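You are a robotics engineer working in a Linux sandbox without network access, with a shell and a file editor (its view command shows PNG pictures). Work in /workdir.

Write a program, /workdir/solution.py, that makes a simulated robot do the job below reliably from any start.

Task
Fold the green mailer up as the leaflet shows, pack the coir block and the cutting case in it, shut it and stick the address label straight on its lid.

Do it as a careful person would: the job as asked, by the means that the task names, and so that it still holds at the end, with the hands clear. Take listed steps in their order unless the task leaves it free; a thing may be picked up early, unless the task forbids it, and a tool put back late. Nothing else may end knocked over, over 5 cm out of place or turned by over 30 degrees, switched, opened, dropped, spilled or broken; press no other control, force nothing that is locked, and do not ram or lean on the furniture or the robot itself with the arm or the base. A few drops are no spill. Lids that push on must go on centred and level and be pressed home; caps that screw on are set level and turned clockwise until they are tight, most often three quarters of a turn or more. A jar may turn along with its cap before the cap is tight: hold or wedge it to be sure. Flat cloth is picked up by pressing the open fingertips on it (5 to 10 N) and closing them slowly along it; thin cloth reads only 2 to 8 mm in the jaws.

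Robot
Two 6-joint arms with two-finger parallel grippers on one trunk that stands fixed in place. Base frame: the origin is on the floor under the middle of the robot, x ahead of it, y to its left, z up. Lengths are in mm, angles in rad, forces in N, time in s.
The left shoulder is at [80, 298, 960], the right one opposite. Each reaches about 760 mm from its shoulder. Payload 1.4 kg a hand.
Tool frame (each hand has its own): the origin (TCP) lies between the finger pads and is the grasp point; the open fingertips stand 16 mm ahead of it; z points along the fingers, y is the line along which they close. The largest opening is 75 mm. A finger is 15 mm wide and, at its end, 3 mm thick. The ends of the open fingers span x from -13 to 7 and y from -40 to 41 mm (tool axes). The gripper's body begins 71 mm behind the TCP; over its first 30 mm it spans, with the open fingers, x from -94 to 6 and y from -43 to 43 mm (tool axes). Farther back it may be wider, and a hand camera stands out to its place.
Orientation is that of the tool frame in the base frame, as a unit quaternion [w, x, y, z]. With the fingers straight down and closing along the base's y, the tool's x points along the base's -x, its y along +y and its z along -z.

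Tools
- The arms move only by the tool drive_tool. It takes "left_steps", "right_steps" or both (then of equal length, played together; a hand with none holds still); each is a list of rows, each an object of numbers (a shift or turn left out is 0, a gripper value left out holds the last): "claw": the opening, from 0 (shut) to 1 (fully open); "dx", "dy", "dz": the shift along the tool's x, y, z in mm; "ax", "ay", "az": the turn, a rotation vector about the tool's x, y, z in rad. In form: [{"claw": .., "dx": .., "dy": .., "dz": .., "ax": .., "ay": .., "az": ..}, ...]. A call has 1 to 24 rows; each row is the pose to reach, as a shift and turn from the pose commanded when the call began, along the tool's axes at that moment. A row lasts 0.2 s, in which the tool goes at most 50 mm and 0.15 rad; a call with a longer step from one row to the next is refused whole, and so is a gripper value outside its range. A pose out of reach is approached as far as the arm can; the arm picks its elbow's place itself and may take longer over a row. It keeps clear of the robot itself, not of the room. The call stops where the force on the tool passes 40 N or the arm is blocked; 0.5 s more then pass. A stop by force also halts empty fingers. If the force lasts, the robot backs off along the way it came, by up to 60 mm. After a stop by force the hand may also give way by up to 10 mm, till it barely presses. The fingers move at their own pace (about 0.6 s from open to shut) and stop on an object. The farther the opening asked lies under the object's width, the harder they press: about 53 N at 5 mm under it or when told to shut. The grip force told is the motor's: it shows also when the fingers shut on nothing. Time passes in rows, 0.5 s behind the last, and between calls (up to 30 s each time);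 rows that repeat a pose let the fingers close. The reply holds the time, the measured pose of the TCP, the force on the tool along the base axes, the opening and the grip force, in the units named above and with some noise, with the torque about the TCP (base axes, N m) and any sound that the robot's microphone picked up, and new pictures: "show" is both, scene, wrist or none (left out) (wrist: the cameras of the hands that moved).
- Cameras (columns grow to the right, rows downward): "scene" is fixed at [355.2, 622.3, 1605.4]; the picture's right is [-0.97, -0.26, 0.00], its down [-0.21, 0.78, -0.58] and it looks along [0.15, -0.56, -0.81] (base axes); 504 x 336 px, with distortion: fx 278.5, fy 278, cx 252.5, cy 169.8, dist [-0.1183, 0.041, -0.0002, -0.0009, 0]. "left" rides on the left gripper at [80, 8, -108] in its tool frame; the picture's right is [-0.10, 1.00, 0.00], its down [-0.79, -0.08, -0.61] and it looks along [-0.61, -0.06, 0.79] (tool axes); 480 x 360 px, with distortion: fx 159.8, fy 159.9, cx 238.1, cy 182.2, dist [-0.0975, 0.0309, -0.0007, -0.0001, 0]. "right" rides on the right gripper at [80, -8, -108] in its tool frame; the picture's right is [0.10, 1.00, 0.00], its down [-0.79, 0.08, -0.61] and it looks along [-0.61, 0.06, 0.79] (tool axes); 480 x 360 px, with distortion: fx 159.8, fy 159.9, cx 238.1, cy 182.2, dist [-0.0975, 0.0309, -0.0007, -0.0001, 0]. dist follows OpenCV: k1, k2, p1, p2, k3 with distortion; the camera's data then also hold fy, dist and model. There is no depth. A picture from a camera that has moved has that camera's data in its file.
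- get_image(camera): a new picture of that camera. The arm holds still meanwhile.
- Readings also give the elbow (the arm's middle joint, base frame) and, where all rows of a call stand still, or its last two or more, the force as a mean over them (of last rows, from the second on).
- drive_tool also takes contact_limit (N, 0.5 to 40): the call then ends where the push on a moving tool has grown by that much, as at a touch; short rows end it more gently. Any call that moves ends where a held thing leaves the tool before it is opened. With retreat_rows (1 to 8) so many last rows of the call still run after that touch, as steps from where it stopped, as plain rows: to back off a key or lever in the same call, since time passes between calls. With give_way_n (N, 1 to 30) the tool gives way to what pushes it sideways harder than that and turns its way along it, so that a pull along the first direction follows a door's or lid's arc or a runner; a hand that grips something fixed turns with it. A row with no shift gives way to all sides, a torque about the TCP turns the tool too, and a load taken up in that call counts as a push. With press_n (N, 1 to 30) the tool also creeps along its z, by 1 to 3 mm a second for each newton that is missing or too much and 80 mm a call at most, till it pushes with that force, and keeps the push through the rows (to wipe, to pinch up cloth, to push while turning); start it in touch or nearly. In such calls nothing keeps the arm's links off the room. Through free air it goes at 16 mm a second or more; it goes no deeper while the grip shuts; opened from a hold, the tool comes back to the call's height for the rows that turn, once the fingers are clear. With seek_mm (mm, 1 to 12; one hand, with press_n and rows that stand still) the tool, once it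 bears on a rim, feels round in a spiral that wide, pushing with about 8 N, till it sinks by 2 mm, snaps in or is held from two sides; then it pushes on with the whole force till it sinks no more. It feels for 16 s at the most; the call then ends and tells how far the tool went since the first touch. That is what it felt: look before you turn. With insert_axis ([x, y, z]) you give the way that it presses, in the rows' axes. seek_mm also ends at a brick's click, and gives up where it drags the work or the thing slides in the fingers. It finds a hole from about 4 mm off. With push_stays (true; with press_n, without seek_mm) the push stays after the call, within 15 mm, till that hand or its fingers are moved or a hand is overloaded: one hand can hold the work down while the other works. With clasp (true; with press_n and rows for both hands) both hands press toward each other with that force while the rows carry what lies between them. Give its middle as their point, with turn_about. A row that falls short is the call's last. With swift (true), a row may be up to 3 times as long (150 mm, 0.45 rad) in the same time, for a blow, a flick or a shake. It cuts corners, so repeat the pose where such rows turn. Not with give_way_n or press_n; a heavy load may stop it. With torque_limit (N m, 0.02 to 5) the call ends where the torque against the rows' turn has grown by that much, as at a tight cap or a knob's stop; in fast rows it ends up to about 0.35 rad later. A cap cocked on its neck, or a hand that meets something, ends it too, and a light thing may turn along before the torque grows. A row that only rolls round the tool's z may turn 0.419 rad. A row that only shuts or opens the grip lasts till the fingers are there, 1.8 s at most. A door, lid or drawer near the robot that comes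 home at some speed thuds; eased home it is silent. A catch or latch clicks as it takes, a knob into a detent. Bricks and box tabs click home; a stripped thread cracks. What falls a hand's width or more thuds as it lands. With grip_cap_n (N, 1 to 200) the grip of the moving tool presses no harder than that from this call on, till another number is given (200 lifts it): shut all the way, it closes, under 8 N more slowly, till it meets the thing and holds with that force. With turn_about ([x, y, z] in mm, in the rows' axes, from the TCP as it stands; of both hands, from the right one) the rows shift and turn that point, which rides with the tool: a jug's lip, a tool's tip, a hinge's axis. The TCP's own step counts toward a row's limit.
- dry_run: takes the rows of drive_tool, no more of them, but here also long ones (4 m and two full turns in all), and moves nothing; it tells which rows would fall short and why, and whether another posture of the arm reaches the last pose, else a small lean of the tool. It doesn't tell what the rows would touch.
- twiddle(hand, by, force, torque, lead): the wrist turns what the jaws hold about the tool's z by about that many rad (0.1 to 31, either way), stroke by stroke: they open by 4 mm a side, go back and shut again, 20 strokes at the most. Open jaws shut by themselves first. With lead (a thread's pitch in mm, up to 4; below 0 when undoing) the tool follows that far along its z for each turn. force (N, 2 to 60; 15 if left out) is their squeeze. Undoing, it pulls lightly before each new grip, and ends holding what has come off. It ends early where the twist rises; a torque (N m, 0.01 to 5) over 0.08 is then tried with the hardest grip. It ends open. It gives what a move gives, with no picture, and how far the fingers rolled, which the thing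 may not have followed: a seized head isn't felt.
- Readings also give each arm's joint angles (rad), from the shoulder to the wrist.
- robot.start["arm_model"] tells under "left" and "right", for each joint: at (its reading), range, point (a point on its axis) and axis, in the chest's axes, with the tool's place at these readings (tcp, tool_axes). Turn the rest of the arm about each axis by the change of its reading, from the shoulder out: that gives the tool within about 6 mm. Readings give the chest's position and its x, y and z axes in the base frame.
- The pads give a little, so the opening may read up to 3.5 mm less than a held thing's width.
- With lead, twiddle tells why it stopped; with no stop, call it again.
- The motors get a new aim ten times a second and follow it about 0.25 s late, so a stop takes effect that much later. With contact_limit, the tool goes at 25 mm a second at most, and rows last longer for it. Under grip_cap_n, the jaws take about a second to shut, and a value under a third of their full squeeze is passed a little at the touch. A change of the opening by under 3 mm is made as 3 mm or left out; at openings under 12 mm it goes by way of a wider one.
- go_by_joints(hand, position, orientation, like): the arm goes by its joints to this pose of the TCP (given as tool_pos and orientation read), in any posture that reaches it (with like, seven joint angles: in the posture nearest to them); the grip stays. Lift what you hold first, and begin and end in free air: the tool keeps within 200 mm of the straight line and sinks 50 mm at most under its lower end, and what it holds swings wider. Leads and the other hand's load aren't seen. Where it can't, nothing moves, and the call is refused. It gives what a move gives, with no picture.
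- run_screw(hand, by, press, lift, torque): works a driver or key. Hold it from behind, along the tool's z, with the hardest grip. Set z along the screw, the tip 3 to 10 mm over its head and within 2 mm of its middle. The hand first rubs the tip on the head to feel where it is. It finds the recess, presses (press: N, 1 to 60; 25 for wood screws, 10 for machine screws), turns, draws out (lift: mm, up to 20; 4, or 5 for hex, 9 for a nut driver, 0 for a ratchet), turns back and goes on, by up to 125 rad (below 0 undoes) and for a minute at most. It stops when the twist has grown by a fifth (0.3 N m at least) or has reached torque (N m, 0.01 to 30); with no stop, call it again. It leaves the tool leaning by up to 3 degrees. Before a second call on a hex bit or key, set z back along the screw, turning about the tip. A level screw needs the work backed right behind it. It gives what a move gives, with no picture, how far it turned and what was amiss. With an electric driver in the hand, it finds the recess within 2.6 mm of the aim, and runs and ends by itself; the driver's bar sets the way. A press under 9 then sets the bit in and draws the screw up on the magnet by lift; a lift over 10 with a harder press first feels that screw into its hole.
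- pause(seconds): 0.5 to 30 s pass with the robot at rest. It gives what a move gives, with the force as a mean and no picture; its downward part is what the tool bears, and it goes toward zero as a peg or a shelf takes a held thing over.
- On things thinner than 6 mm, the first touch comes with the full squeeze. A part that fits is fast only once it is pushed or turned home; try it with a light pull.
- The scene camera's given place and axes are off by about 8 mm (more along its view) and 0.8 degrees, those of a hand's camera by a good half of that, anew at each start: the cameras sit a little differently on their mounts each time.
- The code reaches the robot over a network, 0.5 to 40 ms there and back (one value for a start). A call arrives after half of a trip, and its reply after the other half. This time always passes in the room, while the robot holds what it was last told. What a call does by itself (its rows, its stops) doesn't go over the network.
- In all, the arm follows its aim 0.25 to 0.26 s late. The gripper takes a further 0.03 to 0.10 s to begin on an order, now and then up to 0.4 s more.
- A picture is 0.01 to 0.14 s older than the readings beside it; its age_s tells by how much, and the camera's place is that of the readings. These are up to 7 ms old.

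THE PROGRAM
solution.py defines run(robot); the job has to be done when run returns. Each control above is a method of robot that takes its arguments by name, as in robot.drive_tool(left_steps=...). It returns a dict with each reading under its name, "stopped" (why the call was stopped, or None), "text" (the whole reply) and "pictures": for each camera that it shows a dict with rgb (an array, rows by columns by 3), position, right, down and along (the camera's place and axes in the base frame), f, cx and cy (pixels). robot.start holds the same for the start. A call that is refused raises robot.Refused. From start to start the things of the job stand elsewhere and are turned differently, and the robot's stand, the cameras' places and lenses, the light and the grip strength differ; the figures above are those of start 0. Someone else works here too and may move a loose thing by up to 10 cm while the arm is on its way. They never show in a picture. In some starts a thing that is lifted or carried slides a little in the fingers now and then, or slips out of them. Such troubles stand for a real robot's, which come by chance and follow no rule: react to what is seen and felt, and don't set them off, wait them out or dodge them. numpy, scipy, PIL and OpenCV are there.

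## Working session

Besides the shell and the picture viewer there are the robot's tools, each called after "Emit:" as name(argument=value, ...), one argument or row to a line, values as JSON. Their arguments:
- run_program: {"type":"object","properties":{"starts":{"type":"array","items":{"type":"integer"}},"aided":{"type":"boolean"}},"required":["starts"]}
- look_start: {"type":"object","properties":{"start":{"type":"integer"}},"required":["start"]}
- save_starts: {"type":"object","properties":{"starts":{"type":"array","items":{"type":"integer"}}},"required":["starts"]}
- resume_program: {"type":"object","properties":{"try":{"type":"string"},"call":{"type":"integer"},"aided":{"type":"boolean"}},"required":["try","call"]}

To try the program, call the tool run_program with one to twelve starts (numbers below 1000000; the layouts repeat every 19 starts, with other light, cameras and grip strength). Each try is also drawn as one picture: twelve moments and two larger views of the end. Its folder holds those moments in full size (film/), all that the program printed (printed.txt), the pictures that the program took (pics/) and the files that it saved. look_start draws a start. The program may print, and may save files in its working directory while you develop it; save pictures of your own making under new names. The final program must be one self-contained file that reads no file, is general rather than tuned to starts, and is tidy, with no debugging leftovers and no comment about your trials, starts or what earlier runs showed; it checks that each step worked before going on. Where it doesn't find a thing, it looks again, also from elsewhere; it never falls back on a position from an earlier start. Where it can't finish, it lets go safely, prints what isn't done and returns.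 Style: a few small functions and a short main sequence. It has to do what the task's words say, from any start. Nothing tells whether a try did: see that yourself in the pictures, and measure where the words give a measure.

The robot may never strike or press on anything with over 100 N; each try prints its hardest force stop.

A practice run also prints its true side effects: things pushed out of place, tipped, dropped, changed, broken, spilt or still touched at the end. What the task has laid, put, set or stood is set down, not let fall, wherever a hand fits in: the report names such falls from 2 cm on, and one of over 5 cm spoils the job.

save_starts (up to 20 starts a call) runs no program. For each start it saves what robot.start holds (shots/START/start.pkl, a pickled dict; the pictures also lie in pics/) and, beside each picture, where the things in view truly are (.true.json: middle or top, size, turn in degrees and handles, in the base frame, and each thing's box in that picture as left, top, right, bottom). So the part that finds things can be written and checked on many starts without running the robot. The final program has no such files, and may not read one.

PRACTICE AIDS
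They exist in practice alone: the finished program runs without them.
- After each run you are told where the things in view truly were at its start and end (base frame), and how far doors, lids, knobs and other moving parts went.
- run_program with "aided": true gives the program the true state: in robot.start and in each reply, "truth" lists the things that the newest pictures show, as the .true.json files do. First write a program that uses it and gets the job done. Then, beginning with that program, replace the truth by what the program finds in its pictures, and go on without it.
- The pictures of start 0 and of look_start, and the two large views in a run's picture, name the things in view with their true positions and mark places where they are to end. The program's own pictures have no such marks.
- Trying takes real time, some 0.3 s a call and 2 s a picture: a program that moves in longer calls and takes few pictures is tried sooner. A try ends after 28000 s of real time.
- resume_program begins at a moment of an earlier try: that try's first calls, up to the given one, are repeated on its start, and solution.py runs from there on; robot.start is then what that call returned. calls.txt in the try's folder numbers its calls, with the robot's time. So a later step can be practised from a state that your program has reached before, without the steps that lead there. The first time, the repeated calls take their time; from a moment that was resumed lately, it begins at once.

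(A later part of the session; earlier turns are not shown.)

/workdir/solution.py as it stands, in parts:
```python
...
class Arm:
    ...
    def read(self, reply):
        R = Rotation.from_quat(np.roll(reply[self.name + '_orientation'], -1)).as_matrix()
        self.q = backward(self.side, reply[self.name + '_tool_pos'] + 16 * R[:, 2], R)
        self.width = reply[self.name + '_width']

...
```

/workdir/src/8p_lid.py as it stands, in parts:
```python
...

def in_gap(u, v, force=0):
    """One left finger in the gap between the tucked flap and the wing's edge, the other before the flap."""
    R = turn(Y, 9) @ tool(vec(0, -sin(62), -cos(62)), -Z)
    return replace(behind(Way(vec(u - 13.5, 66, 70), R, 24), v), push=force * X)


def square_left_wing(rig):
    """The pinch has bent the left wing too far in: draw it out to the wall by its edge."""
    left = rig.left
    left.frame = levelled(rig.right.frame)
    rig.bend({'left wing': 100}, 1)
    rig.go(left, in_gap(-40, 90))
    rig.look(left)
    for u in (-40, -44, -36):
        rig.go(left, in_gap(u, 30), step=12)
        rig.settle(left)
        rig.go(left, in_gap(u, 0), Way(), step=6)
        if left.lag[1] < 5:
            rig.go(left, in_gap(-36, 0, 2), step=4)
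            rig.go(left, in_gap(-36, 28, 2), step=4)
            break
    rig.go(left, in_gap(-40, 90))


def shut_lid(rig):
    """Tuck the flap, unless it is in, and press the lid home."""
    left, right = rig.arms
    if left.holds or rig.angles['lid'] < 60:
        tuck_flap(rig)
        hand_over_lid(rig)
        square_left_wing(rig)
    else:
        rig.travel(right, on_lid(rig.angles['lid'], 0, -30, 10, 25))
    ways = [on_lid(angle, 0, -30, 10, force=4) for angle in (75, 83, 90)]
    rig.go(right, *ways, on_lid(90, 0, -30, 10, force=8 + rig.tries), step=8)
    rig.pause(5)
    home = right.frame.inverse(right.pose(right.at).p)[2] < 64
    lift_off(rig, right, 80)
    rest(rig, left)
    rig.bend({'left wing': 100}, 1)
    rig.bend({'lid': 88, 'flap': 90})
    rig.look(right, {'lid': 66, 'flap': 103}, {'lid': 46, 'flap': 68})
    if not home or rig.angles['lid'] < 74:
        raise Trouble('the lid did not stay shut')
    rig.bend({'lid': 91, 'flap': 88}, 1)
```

```bash
cd /workdir; cat chk.py
```

```text
#!/usr/bin/env python3
"""chk.py RUNPREFIX : per try, the last look into the box and the last look at the label -> tmp/c.png"""
import sys, glob, json, cv2, numpy as np
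sys.path.insert(0,'/workdir')
from fold import aim, turn, Z, vec
want = turn(Z, 2) @ aim(-30,-20,75) @ vec(-0.61, 0.06, 0.79)
tiles=[]
for run in sorted(glob.glob(f'runs/{sys.argv[1]}_*'), key=lambda r:int(r.split('start')[1])):
    R=sorted(glob.glob(run+'/pics/*_right.json')); L=sorted(glob.glob(run+'/pics/*_left.png'))
    R=[r for r in R[-14:]]
    def d(r):
        j=json.load(open(r)); return np.degrees(np.arccos(np.dot(j['along'],want)/np.linalg.norm(j['along'])/np.linalg.norm(want)))
    best=min(map(d,R)); r=[x for x in R if d(x)<best+1][-1]
    a=cv2.imread(r[:-4]+'png')[0:230,140:370]; b=cv2.imread(L[-1])[10:240,90:390]
    t=np.hstack([cv2.convertScaleAbs(a,alpha=1.35),b]); cv2.putText(t,run.split('/')[1],(2,12),0,.45,(0,255,255),1); tiles.append(t)
while len(tiles)%3: tiles.append(0*tiles[0])
cv2.imwrite('tmp/c.png',np.vstack([np.hstack(tiles[i:i+3]) for i in range(0,len(tiles),3)]))
```

```bash
cd /workdir && cp src/8p_lid.py old/8p_lid_wingexp.py && cat ed.py && python3 - <<'E'
import re
p='src/8p_lid.py'; s=open(p).read()
a=s.index('def in_gap('); b=s.index('def shut_lid(')
s=s[:a]+s[b:]
s=s.replace("        square_left_wing(rig)\n","")
open(p,'w').write(s)
E
./build final; diff solution.py final_v1.py && echo SAME; ls runs | grep ^109; ls runs/109_start63; ls runs/109_start63/pics | tail -40
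```

```text
def sub(f,a,b):
    f='/workdir/src/'+[n for n in __import__('os').listdir('/workdir/src') if n.startswith(f)][0]; s=open(f).read(); assert s.count(a)==1,(f,a,s.count(a)); open(f,'w').write(s.replace(a,b,1))
def cut(f,a,b,new):
    f='/workdir/src/'+[n for n in __import__('os').listdir('/workdir/src') if n.startswith(f)][0]; s=open(f).read(); i=s.index(a); j=s.index(b,i+1) if b else len(s); open(f,'w').write(s[:i]+new+s[j:])
SAME
109_start63
109_start64
109_start65
109_start66
109_start67
109_start68
109_start69
109_start70
109_start71
109_start72
109_start73
109_start74
calls.txt
film
film.png
pics
printed.txt
solution.py
301_left.json
301_left.png
303_left.json
303_left.png
319_left.json
319_left.png
321_left.json
321_left.png
328_right.json
328_right.png
336_left.json
336_left.png
348_right.json
348_right.png
357_right.json
357_right.png
361_right.json
361_right.png
367_right.json
367_right.png
377_right.json
377_right.png
387_right.json
387_right.png
389_right.json
389_right.png
401_left.json
401_left.png
412_right.json
412_right.png
414_right.json
414_right.png
426_left.json
426_left.png
428_left.json
428_left.png
430_left.json
430_left.png
452_left.json
452_left.png
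```

```bash
cd /workdir && cat runs/109_start63/printed.txt | tail -20; python3 - <<'E'
import cv2, numpy as np
fs=['301_left','303_left','319_left','321_left','328_right','336_left','348_right','357_right','361_right']
t=[]
for f in fs:
    a=cv2.imread(f'runs/109_start63/pics/{f}.png'); a=cv2.convertScaleAbs(a,alpha=1.3); cv2.putText(a,f,(2,14),0,.5,(0,255,255),1); t.append(a)
cv2.imwrite('tmp/c.png',np.vstack([np.hstack(t[i:i+3]) for i in range(0,9,3)]))
E
```

```text
stick_label: the label was not seen over the lid
```

View /workdir/tmp/c.png

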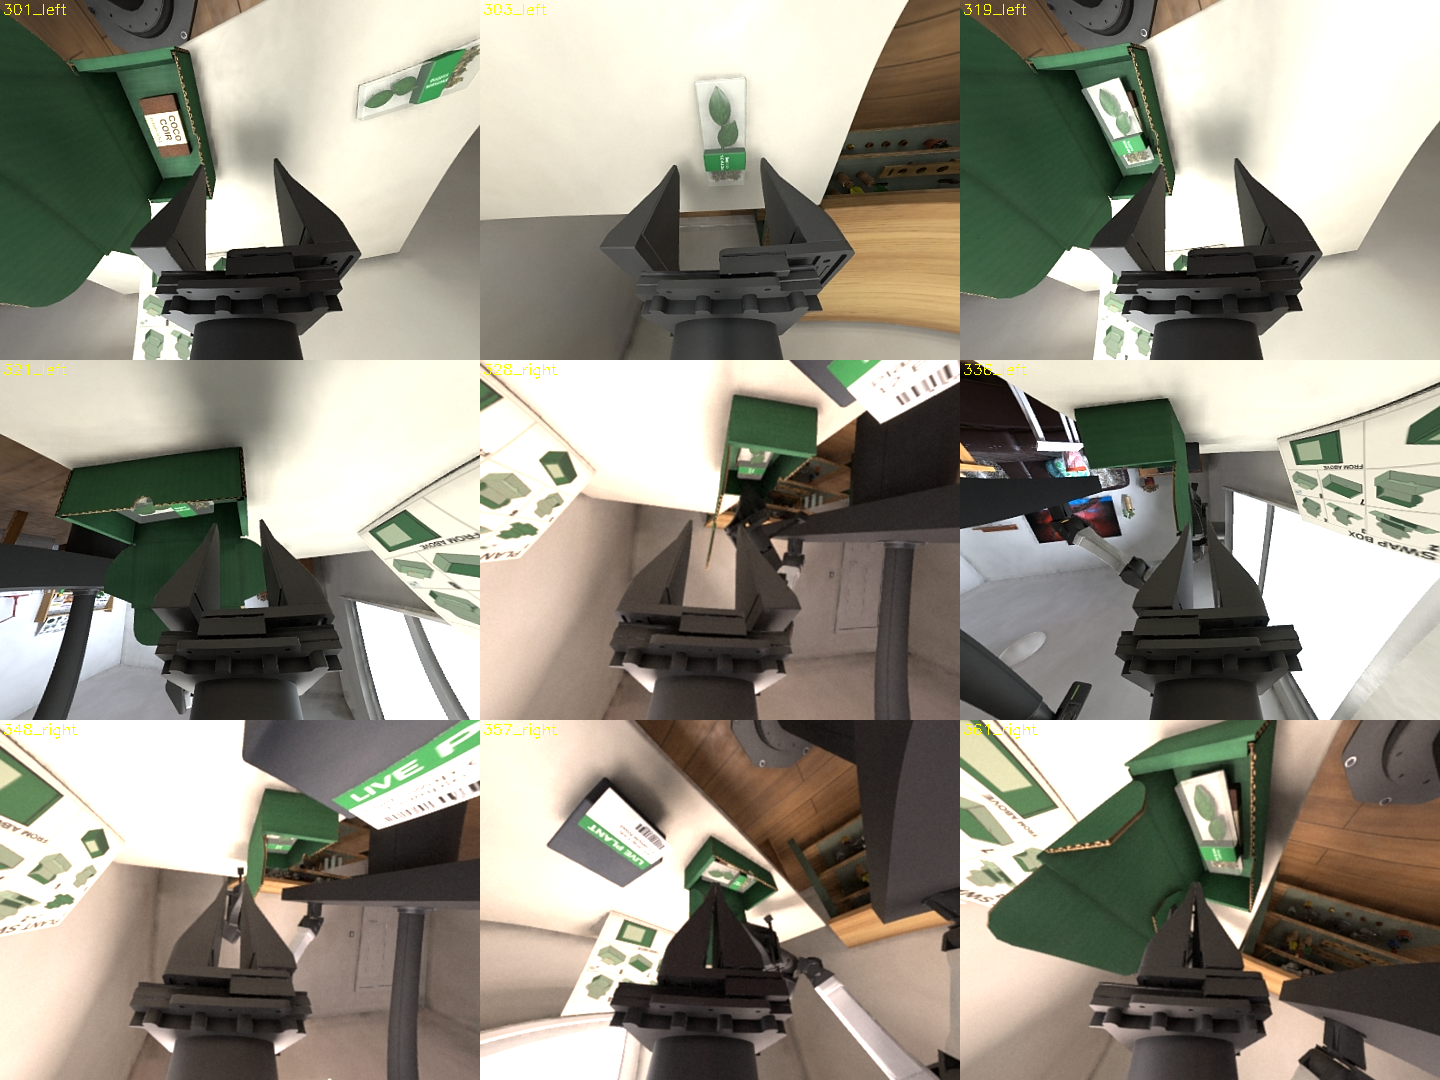

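Emit:
run_program(
  starts=[75,76,77,78,79,80,81,95,96,97,98,99],
  aided=false,
)

```text
start 75: the program ran to its end; ended at 834 s after 399 calls; force stops 0; side effects: none; picture: runs/112_start75/film.png
truly, at the start (base frame, mm): green mailer middle [359.0, 109.0, 736.0], turned -92.0 degrees; coir block middle [431.0, 440.0, 743.0], turned 115.0 degrees; green mailer inside top [363.0, 108.0, 738.0], turned -92.0 degrees; cutting case middle [594.0, 414.0, 743.0], turned -154.0 degrees; address label middle [438.0, -247.0, 810.0], turned -93.0 degrees; green mailer right front ear middle [276.0, -4.0, 736.0], turned to -0.0 degrees (shut 90.0, open 0.0); green mailer right outer wall middle [355.0, -17.0, 736.0], turned to -0.0 degrees (shut 90.0, open 0.0); green mailer front wall middle [278.0, 111.0, 736.0], turned to -0.0 degrees (shut 90.0, open 0.0); green mailer right wall top middle [354.0, -50.0, 736.0], turned to -0.0 degrees (shut 90.0, open 0.0); green mailer right inner wall middle [353.0, -82.0, 736.0], turned to -0.0 degrees (shut 90.0, open 0.0); green mailer right back ear middle [435.0, -9.0, 736.0], turned to 0.0 degrees (shut 90.0, open 0.0); green mailer back wall middle [440.0, 106.0, 736.0], turned to -0.0 degrees (shut 90.0, open 0.0); green mailer left front ear middle [283.0, 226.0, 736.0], turned to -0.0 degrees (shut 90.0, open 0.0); green mailer left outer wall middle [362.0, 234.0, 736.0], turned to -0.0 degrees (shut 90.0, open 0.0); green mailer right lid wing middle [516.0, -2.0, 736.0], turned to 0.0 degrees (shut 90.0, open 0.0); green mailer lid middle [519.0, 104.0, 736.0], turned to -0.0 degrees (shut 90.0, open 0.0)
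truly, at the end (base frame, mm): green mailer inside top [493.0, -62.0, 738.0], turned -92.0 degrees; address label middle [487.0, -59.0, 795.0], turned -90.0 degrees; label feeder middle [486.0, -249.0, 772.0], turned -94.0 degrees; green mailer right wall top middle [486.0, -154.0, 796.0], turned to 86.9 degrees (shut 90.0, open 0.0); green mailer right outer wall middle [486.0, -157.0, 766.0], turned to 89.5 degrees (shut 90.0, open 0.0); green mailer right inner wall middle [486.0, -150.0, 767.0], turned to 92.4 degrees (shut 90.0, open 0.0); green mailer right lid wing middle [487.0, -145.0, 772.0], turned to 93.5 degrees (shut 90.0, open 0.0); green mailer front wall middle [437.0, -59.0, 766.0], turned to 89.3 degrees (shut 90.0, open 0.0); green mailer tuck flap middle [440.0, -60.0, 765.0], turned to 88.1 degrees (shut 90.0, open 0.0); green mailer lid middle [490.0, -61.0, 793.0], turned to 91.4 degrees (shut 90.0, open 0.0); green mailer left wall top middle [493.0, 31.0, 796.0], turned to 88.3 degrees (shut 90.0, open 0.0); green mailer left front ear middle [463.0, 32.0, 765.0], turned to 89.4 degrees (shut 90.0, open 0.0)
truly, parts that move: green mailer right front ear turns from 90 (shut) to 0 (open) degrees: -0 at the start, -29.4 to 155.7 on the way, 89.4 at the end; green mailer right outer wall turns from 90 (shut) to 0 (open) degrees: -0 at the start, -0.2 to 90.4 on the way, 89.5 at the end; green mailer front wall turns from 90 (shut) to 0 (open) degrees: -0 at the start, -0 to 149.1 on the way, 89.3 at the end; green mailer right wall top turns from 90 (shut) to 0 (open) degrees: -0 at the start, -0.1 to 98.8 on the way, 86.9 at the end; green mailer right inner wall turns from 90 (shut) to 0 (open) degrees: -0 at the start, -0 to 111.6 on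 the way, 92.4 at the end; green mailer right back ear turns from 90 (shut) to 0 (open) degrees: 0 at the start, -5.9 to 160.6 on the way, 89.5 at the end; green mailer back wall turns from 90 (shut) to 0 (open) degrees: -0 at the start, -0 to 91.3 on the way, 91.2 at the end; green mailer left front ear turns from 90 (shut) to 0 (open) degrees: -0 at the start, -29.4 to 157.2 on the way, 89.4 at the end

start 76: the program ran to its end; ended at 866 s after 414 calls; force stops 0; side effects: none; picture: runs/112_start76/film.png
truly, at the start (base frame, mm): green mailer middle [463.0, 121.0, 736.0], turned -82.0 degrees; coir block middle [461.0, 426.0, 743.0], turned -86.0 degrees; green mailer inside top [467.0, 121.0, 738.0], turned -82.0 degrees; cutting case middle [566.0, 416.0, 743.0], turned 76.0 degrees; address label middle [530.0, -239.0, 810.0], turned -115.0 degrees; green mailer right front ear middle [399.0, -3.0, 736.0], turned to -0.0 degrees (shut 90.0, open 0.0); green mailer front wall middle [383.0, 110.0, 736.0], turned to 0.0 degrees (shut 90.0, open 0.0); green mailer right outer wall middle [480.0, -3.0, 736.0], turned to -0.0 degrees (shut 90.0, open 0.0); green mailer left front ear middle [369.0, 224.0, 736.0], turned to -0.0 degrees (shut 90.0, open 0.0); green mailer right wall top middle [484.0, -36.0, 736.0], turned to -0.0 degrees (shut 90.0, open 0.0); green mailer right inner wall middle [488.0, -68.0, 736.0], turned to -0.0 degrees (shut 90.0, open 0.0); green mailer left wall top middle [442.0, 278.0, 736.0], turned to -0.0 degrees (shut 90.0, open 0.0); green mailer left outer wall middle [446.0, 245.0, 736.0], turned to -0.0 degrees (shut 90.0, open 0.0); green mailer left inner wall middle [438.0, 310.0, 736.0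], turned to -0.0 degrees (shut 90.0, open 0.0); green mailer right back ear middle [557.0, 18.0, 736.0], turned to 0.0 degrees (shut 90.0, open 0.0); green mailer left back ear middle [527.0, 245.0, 736.0], turned to 0.0 degrees (shut 90.0, open 0.0)
truly, at the end (base frame, mm): green mailer inside top [512.0, -57.0, 738.0], turned -87.0 degrees; address label middle [508.0, -58.0, 795.0], turned -86.0 degrees; label feeder middle [574.0, -259.0, 772.0], turned -115.0 degrees; green mailer right wall top middle [513.0, -150.0, 796.0], turned to 87.8 degrees (shut 90.0, open 0.0); green mailer right outer wall middle [513.0, -153.0, 766.0], turned to 89.5 degrees (shut 90.0, open 0.0); green mailer right inner wall middle [513.0, -146.0, 767.0], turned to 91.5 degrees (shut 90.0, open 0.0); green mailer right lid wing middle [514.0, -142.0, 772.0], turned to 89.8 degrees (shut 90.0, open 0.0); green mailer front wall middle [456.0, -60.0, 766.0], turned to 89.3 degrees (shut 90.0, open 0.0); green mailer tuck flap middle [459.0, -60.0, 765.0], turned to 88.1 degrees (shut 90.0, open 0.0); green mailer lid middle [508.0, -57.0, 793.0], turned to 91.5 degrees (shut 90.0, open 0.0); green mailer left wall top middle [503.0, 35.0, 796.0], turned to 88.4 degrees (shut 90.0, open 0.0)
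truly, parts that move: green mailer right front ear turns from 90 (shut) to 0 (open) degrees: -0 at the start, -32.2 to 152.7 on the way, 89.4 at the end; green mailer front wall turns from 90 (shut) to 0 (open) degrees: 0 at the start, 0 to 149.6 on the way, 89.3 at the end; green mailer right outer wall turns from 90 (shut) to 0 (open) degrees: -0 at the start, -0.4 to 90.4 on the way, 89.5 at the end; green mailer left front ear turns from 90 (shut) to 0 (open) degrees: -0 at the start, -32.2 to 153.8 on the way, 89.4 at the end; green mailer right wall top turns from 90 (shut) to 0 (open) degrees: -0 at the start, -0.1 to 99.2 on the way, 87.8 at the end; green mailer right inner wall turns from 90 (shut) to 0 (open) degrees: -0 at the start, -0 to 110.9 on the way, 91.5 at the end; green mailer left wall top turns from 90 (shut) to 0 (open) degrees: -0 at the start, -4 to 99.2 on the way, 88.4 at the end; green mailer left outer wall turns from 90 (shut) to 0 (open) degrees: -0 at the start, -4.4 to 90.4 on the way, 89.5 at the end

start 77: the program ran to its end; ended at 846 s after 418 calls; force stops 1, the hardest at 40 N; side effects: none; picture: runs/112_start77/film.png
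truly, at the start (base frame, mm): green mailer middle [459.0, 185.0, 736.0], turned -107.0 degrees; coir block middle [328.0, 377.0, 743.0], turned 101.0 degrees; green mailer inside top [463.0, 184.0, 738.0], turned -107.0 degrees; cutting case middle [597.0, 492.0, 743.0], turned -92.0 degrees; address label middle [519.0, -181.0, 810.0], turned -115.0 degrees; green mailer right front ear middle [350.0, 98.0, 736.0], turned to -0.0 degrees (shut 90.0, open 0.0); green mailer right inner wall middle [404.0, 3.0, 736.0], turned to -0.0 degrees (shut 90.0, open 0.0); green mailer right wall top middle [413.0, 33.0, 736.0], turned to -0.0 degrees (shut 90.0, open 0.0); green mailer right outer wall middle [423.0, 65.0, 736.0], turned to -0.0 degrees (shut 90.0, open 0.0); green mailer left front ear middle [417.0, 318.0, 736.0], turned to -0.0 degrees (shut 90.0, open 0.0); green mailer front wall middle [382.0, 208.0, 736.0], turned to 0.0 degrees (shut 90.0, open 0.0); green mailer right back ear middle [502.0, 52.0, 736.0], turned to 0.0 degrees (shut 90.0, open 0.0); green mailer left outer wall middle [496.0, 305.0, 736.0], turned to -0.0 degrees (shut 90.0, open 0.0); green mailer left wall top middle [505.0, 336.0, 736.0], turned to -0.0 degrees (shut 90.0, open 0.0); green mailer left inner wall middle [515.0, 367.0, 736.0], turned to -0.0 degrees (shut 90.0, open 0.0); green mailer right lid wing middle [582.0, 36.0, 736.0], turned to 0.0 degrees (shut 90.0, open 0.0)
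truly, at the end (base frame, mm): green mailer inside top [487.0, -16.0, 738.0], turned -84.0 degrees; address label middle [485.0, -19.0, 795.0], turned -86.0 degrees; label feeder middle [564.0, -201.0, 772.0], turned -116.0 degrees; green mailer right wall top middle [492.0, -108.0, 796.0], turned to 86.3 degrees (shut 90.0, open 0.0); green mailer right outer wall middle [493.0, -112.0, 766.0], turned to 89.5 degrees (shut 90.0, open 0.0); green mailer left wall top middle [474.0, 76.0, 796.0], turned to 86.4 degrees (shut 90.0, open 0.0); green mailer right inner wall middle [492.0, -105.0, 767.0], turned to 93.0 degrees (shut 90.0, open 0.0); green mailer right lid wing middle [493.0, -98.0, 772.0], turned to 94.6 degrees (shut 90.0, open 0.0); green mailer left front ear middle [445.0, 73.0, 765.0], turned to 89.4 degrees (shut 90.0, open 0.0); green mailer left outer wall middle [474.0, 79.0, 766.0], turned to 89.5 degrees (shut 90.0, open 0.0); green mailer left inner wall middle [474.0, 72.0, 767.0], turned to 92.9 degrees (shut 90.0, open 0.0); green mailer left lid wing middle [476.0, 63.0, 772.0], turned to 103.3 degrees (shut 90.0, open 0.0); green mailer front wall middle [432.0, -21.0, 766.0], turned to 89.3 degrees (shut 90.0, open 0.0)
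truly, parts that move: green mailer right front ear turns from 90 (shut) to 0 (open) degrees: -0 at the start, -31.3 to 153 on the way, 89.4 at the end; green mailer right inner wall turns from 90 (shut) to 0 (open) degrees: -0 at the start, -0 to 111.2 on the way, 93 at the end; green mailer right wall top turns from 90 (shut) to 0 (open) degrees: -0 at the start, -0.1 to 98.8 on the way, 86.3 at the end; green mailer right outer wall turns from 90 (shut) to 0 (open) degrees: -0 at the start, -0.3 to 90.4 on the way, 89.5 at the end; green mailer left front ear turns from 90 (shut) to 0 (open) degrees: -0 at the start, -31.3 to 153.7 on the way, 89.4 at the end; green mailer front wall turns from 90 (shut) to 0 (open) degrees: 0 at the start, 0 to 149.5 on the way, 89.3 at the end; green mailer right back ear turns from 90 (shut) to 0 (open) degrees: 0 at the start, -5.8 to 165.5 on the way, 89.5 at the end; green mailer left outer wall turns from 90 (shut) to 0 (open) degrees: -0 at the start, -5.7 to 90.4 on the way, 89.5 at the end

start 78: the program ran to its end; ended at 796 s after 381 calls; force stops 0; side effects: none; picture: runs/112_start78/film.png
truly, at the start (base frame, mm): green mailer middle [387.0, 83.0, 736.0], turned -36.0 degrees; coir block middle [473.0, 383.0, 743.0], turned -163.0 degrees; green mailer inside top [390.0, 87.0, 738.0], turned -36.0 degrees; cutting case middle [344.0, 350.0, 743.0], turned -178.0 degrees; address label middle [283.0, -281.0, 810.0], turned -100.0 degrees; green mailer left back ear middle [340.0, 215.0, 736.0], turned to 0.0 degrees (shut 90.0, open 0.0); green mailer left outer wall middle [285.0, 157.0, 736.0], turned to -0.0 degrees (shut 90.0, open 0.0); green mailer left wall top middle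 [258.0, 176.0, 736.0], turned to -0.0 degrees (shut 90.0, open 0.0); green mailer left lid wing middle [395.0, 276.0, 736.0], turned to 0.0 degrees (shut 90.0, open 0.0); green mailer left inner wall middle [233.0, 194.0, 736.0], turned to -0.0 degrees (shut 90.0, open 0.0); green mailer front wall middle [340.0, 18.0, 736.0], turned to 0.0 degrees (shut 90.0, open 0.0); green mailer back wall middle [434.0, 149.0, 736.0], turned to -0.0 degrees (shut 90.0, open 0.0); green mailer left front ear middle [247.0, 86.0, 736.0], turned to -0.0 degrees (shut 90.0, open 0.0); green mailer lid middle [481.0, 214.0, 736.0], turned to -0.0 degrees (shut 90.0, open 0.0); green mailer right front ear middle [434.0, -48.0, 736.0], turned to -0.0 degrees (shut 90.0, open 0.0); green mailer tuck flap middle [525.0, 275.0, 736.0], turned to -0.0 degrees (shut 90.0, open 0.0)
truly, at the end (base frame, mm): green mailer inside top [493.0, -42.0, 738.0], turned -94.0 degrees; address label middle [480.0, -47.0, 795.0], turned -90.0 degrees; label feeder middle [330.0, -289.0, 772.0], turned -101.0 degrees; green mailer right wall top middle [483.0, -135.0, 796.0], turned to 87.8 degrees (shut 90.0, open 0.0); green mailer right front ear middle [454.0, -133.0, 765.0], turned to 89.4 degrees (shut 90.0, open 0.0); green mailer right outer wall middle [483.0, -138.0, 766.0], turned to 89.5 degrees (shut 90.0, open 0.0); green mailer right inner wall middle [483.0, -131.0, 767.0], turned to 91.5 degrees (shut 90.0, open 0.0); green mailer right lid wing middle [485.0, -126.0, 772.0], turned to 91.6 degrees (shut 90.0, open 0.0); green mailer left wall top middle [496.0, 50.0, 796.0], turned to 82.9 degrees (shut 90.0, open 0.0); green mailer left front ear middle [467.0, 52.0, 765.0], turned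 to 89.4 degrees (shut 90.0, open 0.0); green mailer front wall middle [438.0, -39.0, 766.0], turned to 89.3 degrees (shut 90.0, open 0.0); green mailer left outer wall middle [496.0, 54.0, 766.0], turned to 89.6 degrees (shut 90.0, open 0.0); green mailer tuck flap middle [441.0, -39.0, 765.0], turned to 88.1 degrees (shut 90.0, open 0.0); green mailer lid middle [490.0, -42.0, 793.0], turned to 91.5 degrees (shut 90.0, open 0.0); green mailer left inner wall middle [496.0, 46.0, 768.0], turned to 96.3 degrees (shut 90.0, open 0.0); green mailer left lid wing middle [496.0, 37.0, 772.0], turned to 103.3 degrees (shut 90.0, open 0.0)
truly, parts that move: green mailer left back ear turns from 90 (shut) to 0 (open) degrees: 0 at the start, -1.3 to 154.8 on the way, 89.5 at the end; green mailer left outer wall turns from 90 (shut) to 0 (open) degrees: -0 at the start, -6.4 to 90.4 on the way, 89.6 at the end; green mailer left wall top turns from 90 (shut) to 0 (open) degrees: -0 at the start, -1.4 to 99.2 on the way, 82.9 at the end; green mailer left lid wing turns from 90 (shut) to 0 (open) degrees: 0 at the start, 0 to 172 on the way, 103.3 at the end; green mailer left inner wall turns from 90 (shut) to 0 (open) degrees: -0 at the start, -0 to 111.2 on the way, 96.3 at the end; green mailer front wall turns from 90 (shut) to 0 (open) degrees: 0 at the start, 0 to 149.3 on the way, 89.3 at the end; green mailer back wall turns from 90 (shut) to 0 (open) degrees: -0 at the start, -0.2 to 91.3 on the way, 91.2 at the end; green mailer left front ear turns from 90 (shut) to 0 (open) degrees: -0 at the start, -30.4 to 153.8 on the way, 89.4 at the end

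start 79: the program ran to its end; ended at 847 s after 409 calls; force stops 1, the hardest at 40 N; side effects: none; picture: runs/112_start79/film.png
truly, at the start (base frame, mm): green mailer middle [493.0, 11.0, 736.0], turned -86.0 degrees; coir block middle [382.0, 246.0, 743.0], turned 113.0 degrees; green mailer inside top [497.0, 12.0, 738.0], turned -86.0 degrees; cutting case middle [548.0, 414.0, 743.0], turned -24.0 degrees; address label middle [489.0, -334.0, 810.0], turned -73.0 degrees; green mailer left front ear middle [405.0, 120.0, 736.0], turned to -0.0 degrees (shut 90.0, open 0.0); green mailer left inner wall middle [479.0, 201.0, 736.0], turned to -0.0 degrees (shut 90.0, open 0.0); green mailer right front ear middle [422.0, -109.0, 736.0], turned to -0.0 degrees (shut 90.0, open 0.0); green mailer front wall middle [412.0, 5.0, 736.0], turned to 0.0 degrees (shut 90.0, open 0.0); green mailer left wall top middle [481.0, 169.0, 736.0], turned to -0.0 degrees (shut 90.0, open 0.0); green mailer left outer wall middle [483.0, 136.0, 736.0], turned to -0.0 degrees (shut 90.0, open 0.0); green mailer right outer wall middle [502.0, -114.0, 736.0], turned to -0.0 degrees (shut 90.0, open 0.0); green mailer right wall top middle [504.0, -147.0, 736.0], turned to -0.0 degrees (shut 90.0, open 0.0); green mailer left back ear middle [563.0, 132.0, 736.0], turned to 0.0 degrees (shut 90.0, open 0.0); green mailer right inner wall middle [507.0, -179.0, 736.0], turned to -0.0 degrees (shut 90.0, open 0.0); green mailer right back ear middle [580.0, -97.0, 736.0], turned to 0.0 degrees (shut 90.0, open 0.0)
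truly, at the end (base frame, mm): green mailer inside top [500.0, -52.0, 738.0], turned -92.0 degrees; address label middle [495.0, -50.0, 795.0], turned -90.0 degrees; label feeder middle [535.0, -320.0, 772.0], turned -73.0 degrees; green mailer right wall top middle [493.0, -145.0, 796.0], turned to 86.7 degrees (shut 90.0, open 0.0); green mailer right front ear middle [464.0, -144.0, 765.0], turned to 89.4 degrees (shut 90.0, open 0.0); green mailer right outer wall middle [493.0, -148.0, 766.0], turned to 89.5 degrees (shut 90.0, open 0.0); green mailer right inner wall middle [493.0, -141.0, 767.0], turned to 92.6 degrees (shut 90.0, open 0.0); green mailer right lid wing middle [494.0, -135.0, 772.0], turned to 93.3 degrees (shut 90.0, open 0.0); green mailer front wall middle [444.0, -51.0, 766.0], turned to 89.3 degrees (shut 90.0, open 0.0); green mailer tuck flap middle [447.0, -51.0, 765.0], turned to 88.1 degrees (shut 90.0, open 0.0); green mailer lid middle [496.0, -52.0, 793.0], turned to 91.4 degrees (shut 90.0, open 0.0); green mailer left wall top middle [499.0, 40.0, 795.0], turned to 91.4 degrees (shut 90.0, open 0.0); green mailer left front ear middle [469.0, 41.0, 765.0], turned to 89.4 degrees (shut 90.0, open 0.0)
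truly, parts that move: green mailer left front ear turns from 90 (shut) to 0 (open) degrees: -0 at the start, -30.6 to 155.8 on the way, 89.4 at the end; green mailer left inner wall turns from 90 (shut) to 0 (open) degrees: -0 at the start, -2 to 110.8 on the way, 87.9 at the end; green mailer right front ear turns from 90 (shut) to 0 (open) degrees: -0 at the start, -30.6 to 153.3 on the way, 89.4 at the end; green mailer front wall turns from 90 (shut) to 0 (open) degrees: 0 at the start, 0 to 149.4 on the way, 89.3 at the end; green mailer left wall top turns from 90 (shut) to 0 (open) degrees: -0 at the start, -3.7 to 99.4 on the way, 91.4 at the end; green mailer left outer wall turns from 90 (shut) to 0 (open) degrees: -0 at the start, -5.4 to 90.4 on the way, 89.5 at the end; green mailer right outer wall turns from 90 (shut) to 0 (open) degrees: -0 at the start, -1.4 to 90.4 on the way, 89.5 at the end; green mailer right wall top turns from 90 (shut) to 0 (open) degrees: -0 at the start, -0.1 to 98.7 on the way, 86.7 at the end

start 80: the program ran to its end; ended at 857 s after 410 calls; force stops 0; side effects: none; picture: runs/112_start80/film.png
truly, at the start (base frame, mm): green mailer middle [491.0, 171.0, 736.0], turned -161.0 degrees; coir block middle [415.0, 470.0, 743.0], turned 130.0 degrees; green mailer inside top [492.0, 167.0, 738.0], turned -161.0 degrees; cutting case middle [574.0, 413.0, 743.0], turned 163.0 degrees; address label middle [378.0, -250.0, 810.0], turned -98.0 degrees; green mailer right front ear middle [356.0, 208.0, 736.0], turned to -0.0 degrees (shut 90.0, open 0.0); green mailer right inner wall middle [311.0, 108.0, 736.0], turned to -0.0 degrees (shut 90.0, open 0.0); green mailer right wall top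 middle [341.0, 119.0, 736.0], turned to -0.0 degrees (shut 90.0, open 0.0); green mailer right back ear middle [409.0, 58.0, 736.0], turned to 0.0 degrees (shut 90.0, open 0.0); green mailer right lid wing middle [444.0, -16.0, 736.0], turned to 0.0 degrees (shut 90.0, open 0.0); green mailer right outer wall middle [372.0, 129.0, 736.0], turned to -0.0 degrees (shut 90.0, open 0.0); green mailer front wall middle [464.0, 247.0, 736.0], turned to 0.0 degrees (shut 90.0, open 0.0); green mailer back wall middle [518.0, 94.0, 736.0], turned to -0.0 degrees (shut 90.0, open 0.0); green mailer lid middle [544.0, 19.0, 736.0], turned to -0.0 degrees (shut 90.0, open 0.0); label feeder middle [426.0, -257.0, 772.0], turned -98.0 degrees; green mailer left front ear middle [573.0, 284.0, 736.0], turned to -0.0 degrees (shut 90.0, open 0.0)
truly, at the end (base frame, mm): green mailer inside top [496.0, -32.0, 738.0], turned -88.0 degrees; address label middle [492.0, -34.0, 795.0], turned -86.0 degrees; label feeder middle [426.0, -257.0, 772.0], turned -99.0 degrees; green mailer right wall top middle [495.0, -125.0, 796.0], turned to 88.7 degrees (shut 90.0, open 0.0); green mailer right outer wall middle [496.0, -128.0, 766.0], turned to 89.5 degrees (shut 90.0, open 0.0); green mailer right inner wall middle [495.0, -121.0, 767.0], turned to 90.6 degrees (shut 90.0, open 0.0); green mailer right lid wing middle [496.0, -116.0, 772.0], turned to 91.8 degrees (shut 90.0, open 0.0); green mailer left wall top middle [489.0, 60.0, 796.0], turned to 87.6 degrees (shut 90.0, open 0.0); green mailer left front ear middle [460.0, 59.0, 765.0], turned to 89.4 degrees (shut 90.0, open 0.0); green mailer left outer wall middle [489.0, 64.0, 766.0], turned to 89.5 degrees (shut 90.0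, open 0.0); green mailer left inner wall middle [489.0, 56.0, 767.0], turned to 91.7 degrees (shut 90.0, open 0.0); green mailer left lid wing middle [490.0, 47.0, 772.0], turned to 103.3 degrees (shut 90.0, open 0.0); green mailer front wall middle [440.0, -34.0, 766.0], turned to 89.3 degrees (shut 90.0, open 0.0); green mailer tuck flap middle [443.0, -34.0, 765.0], turned to 88.1 degrees (shut 90.0, open 0.0); green mailer lid middle [493.0, -32.0, 793.0], turned to 91.5 degrees (shut 90.0, open 0.0)
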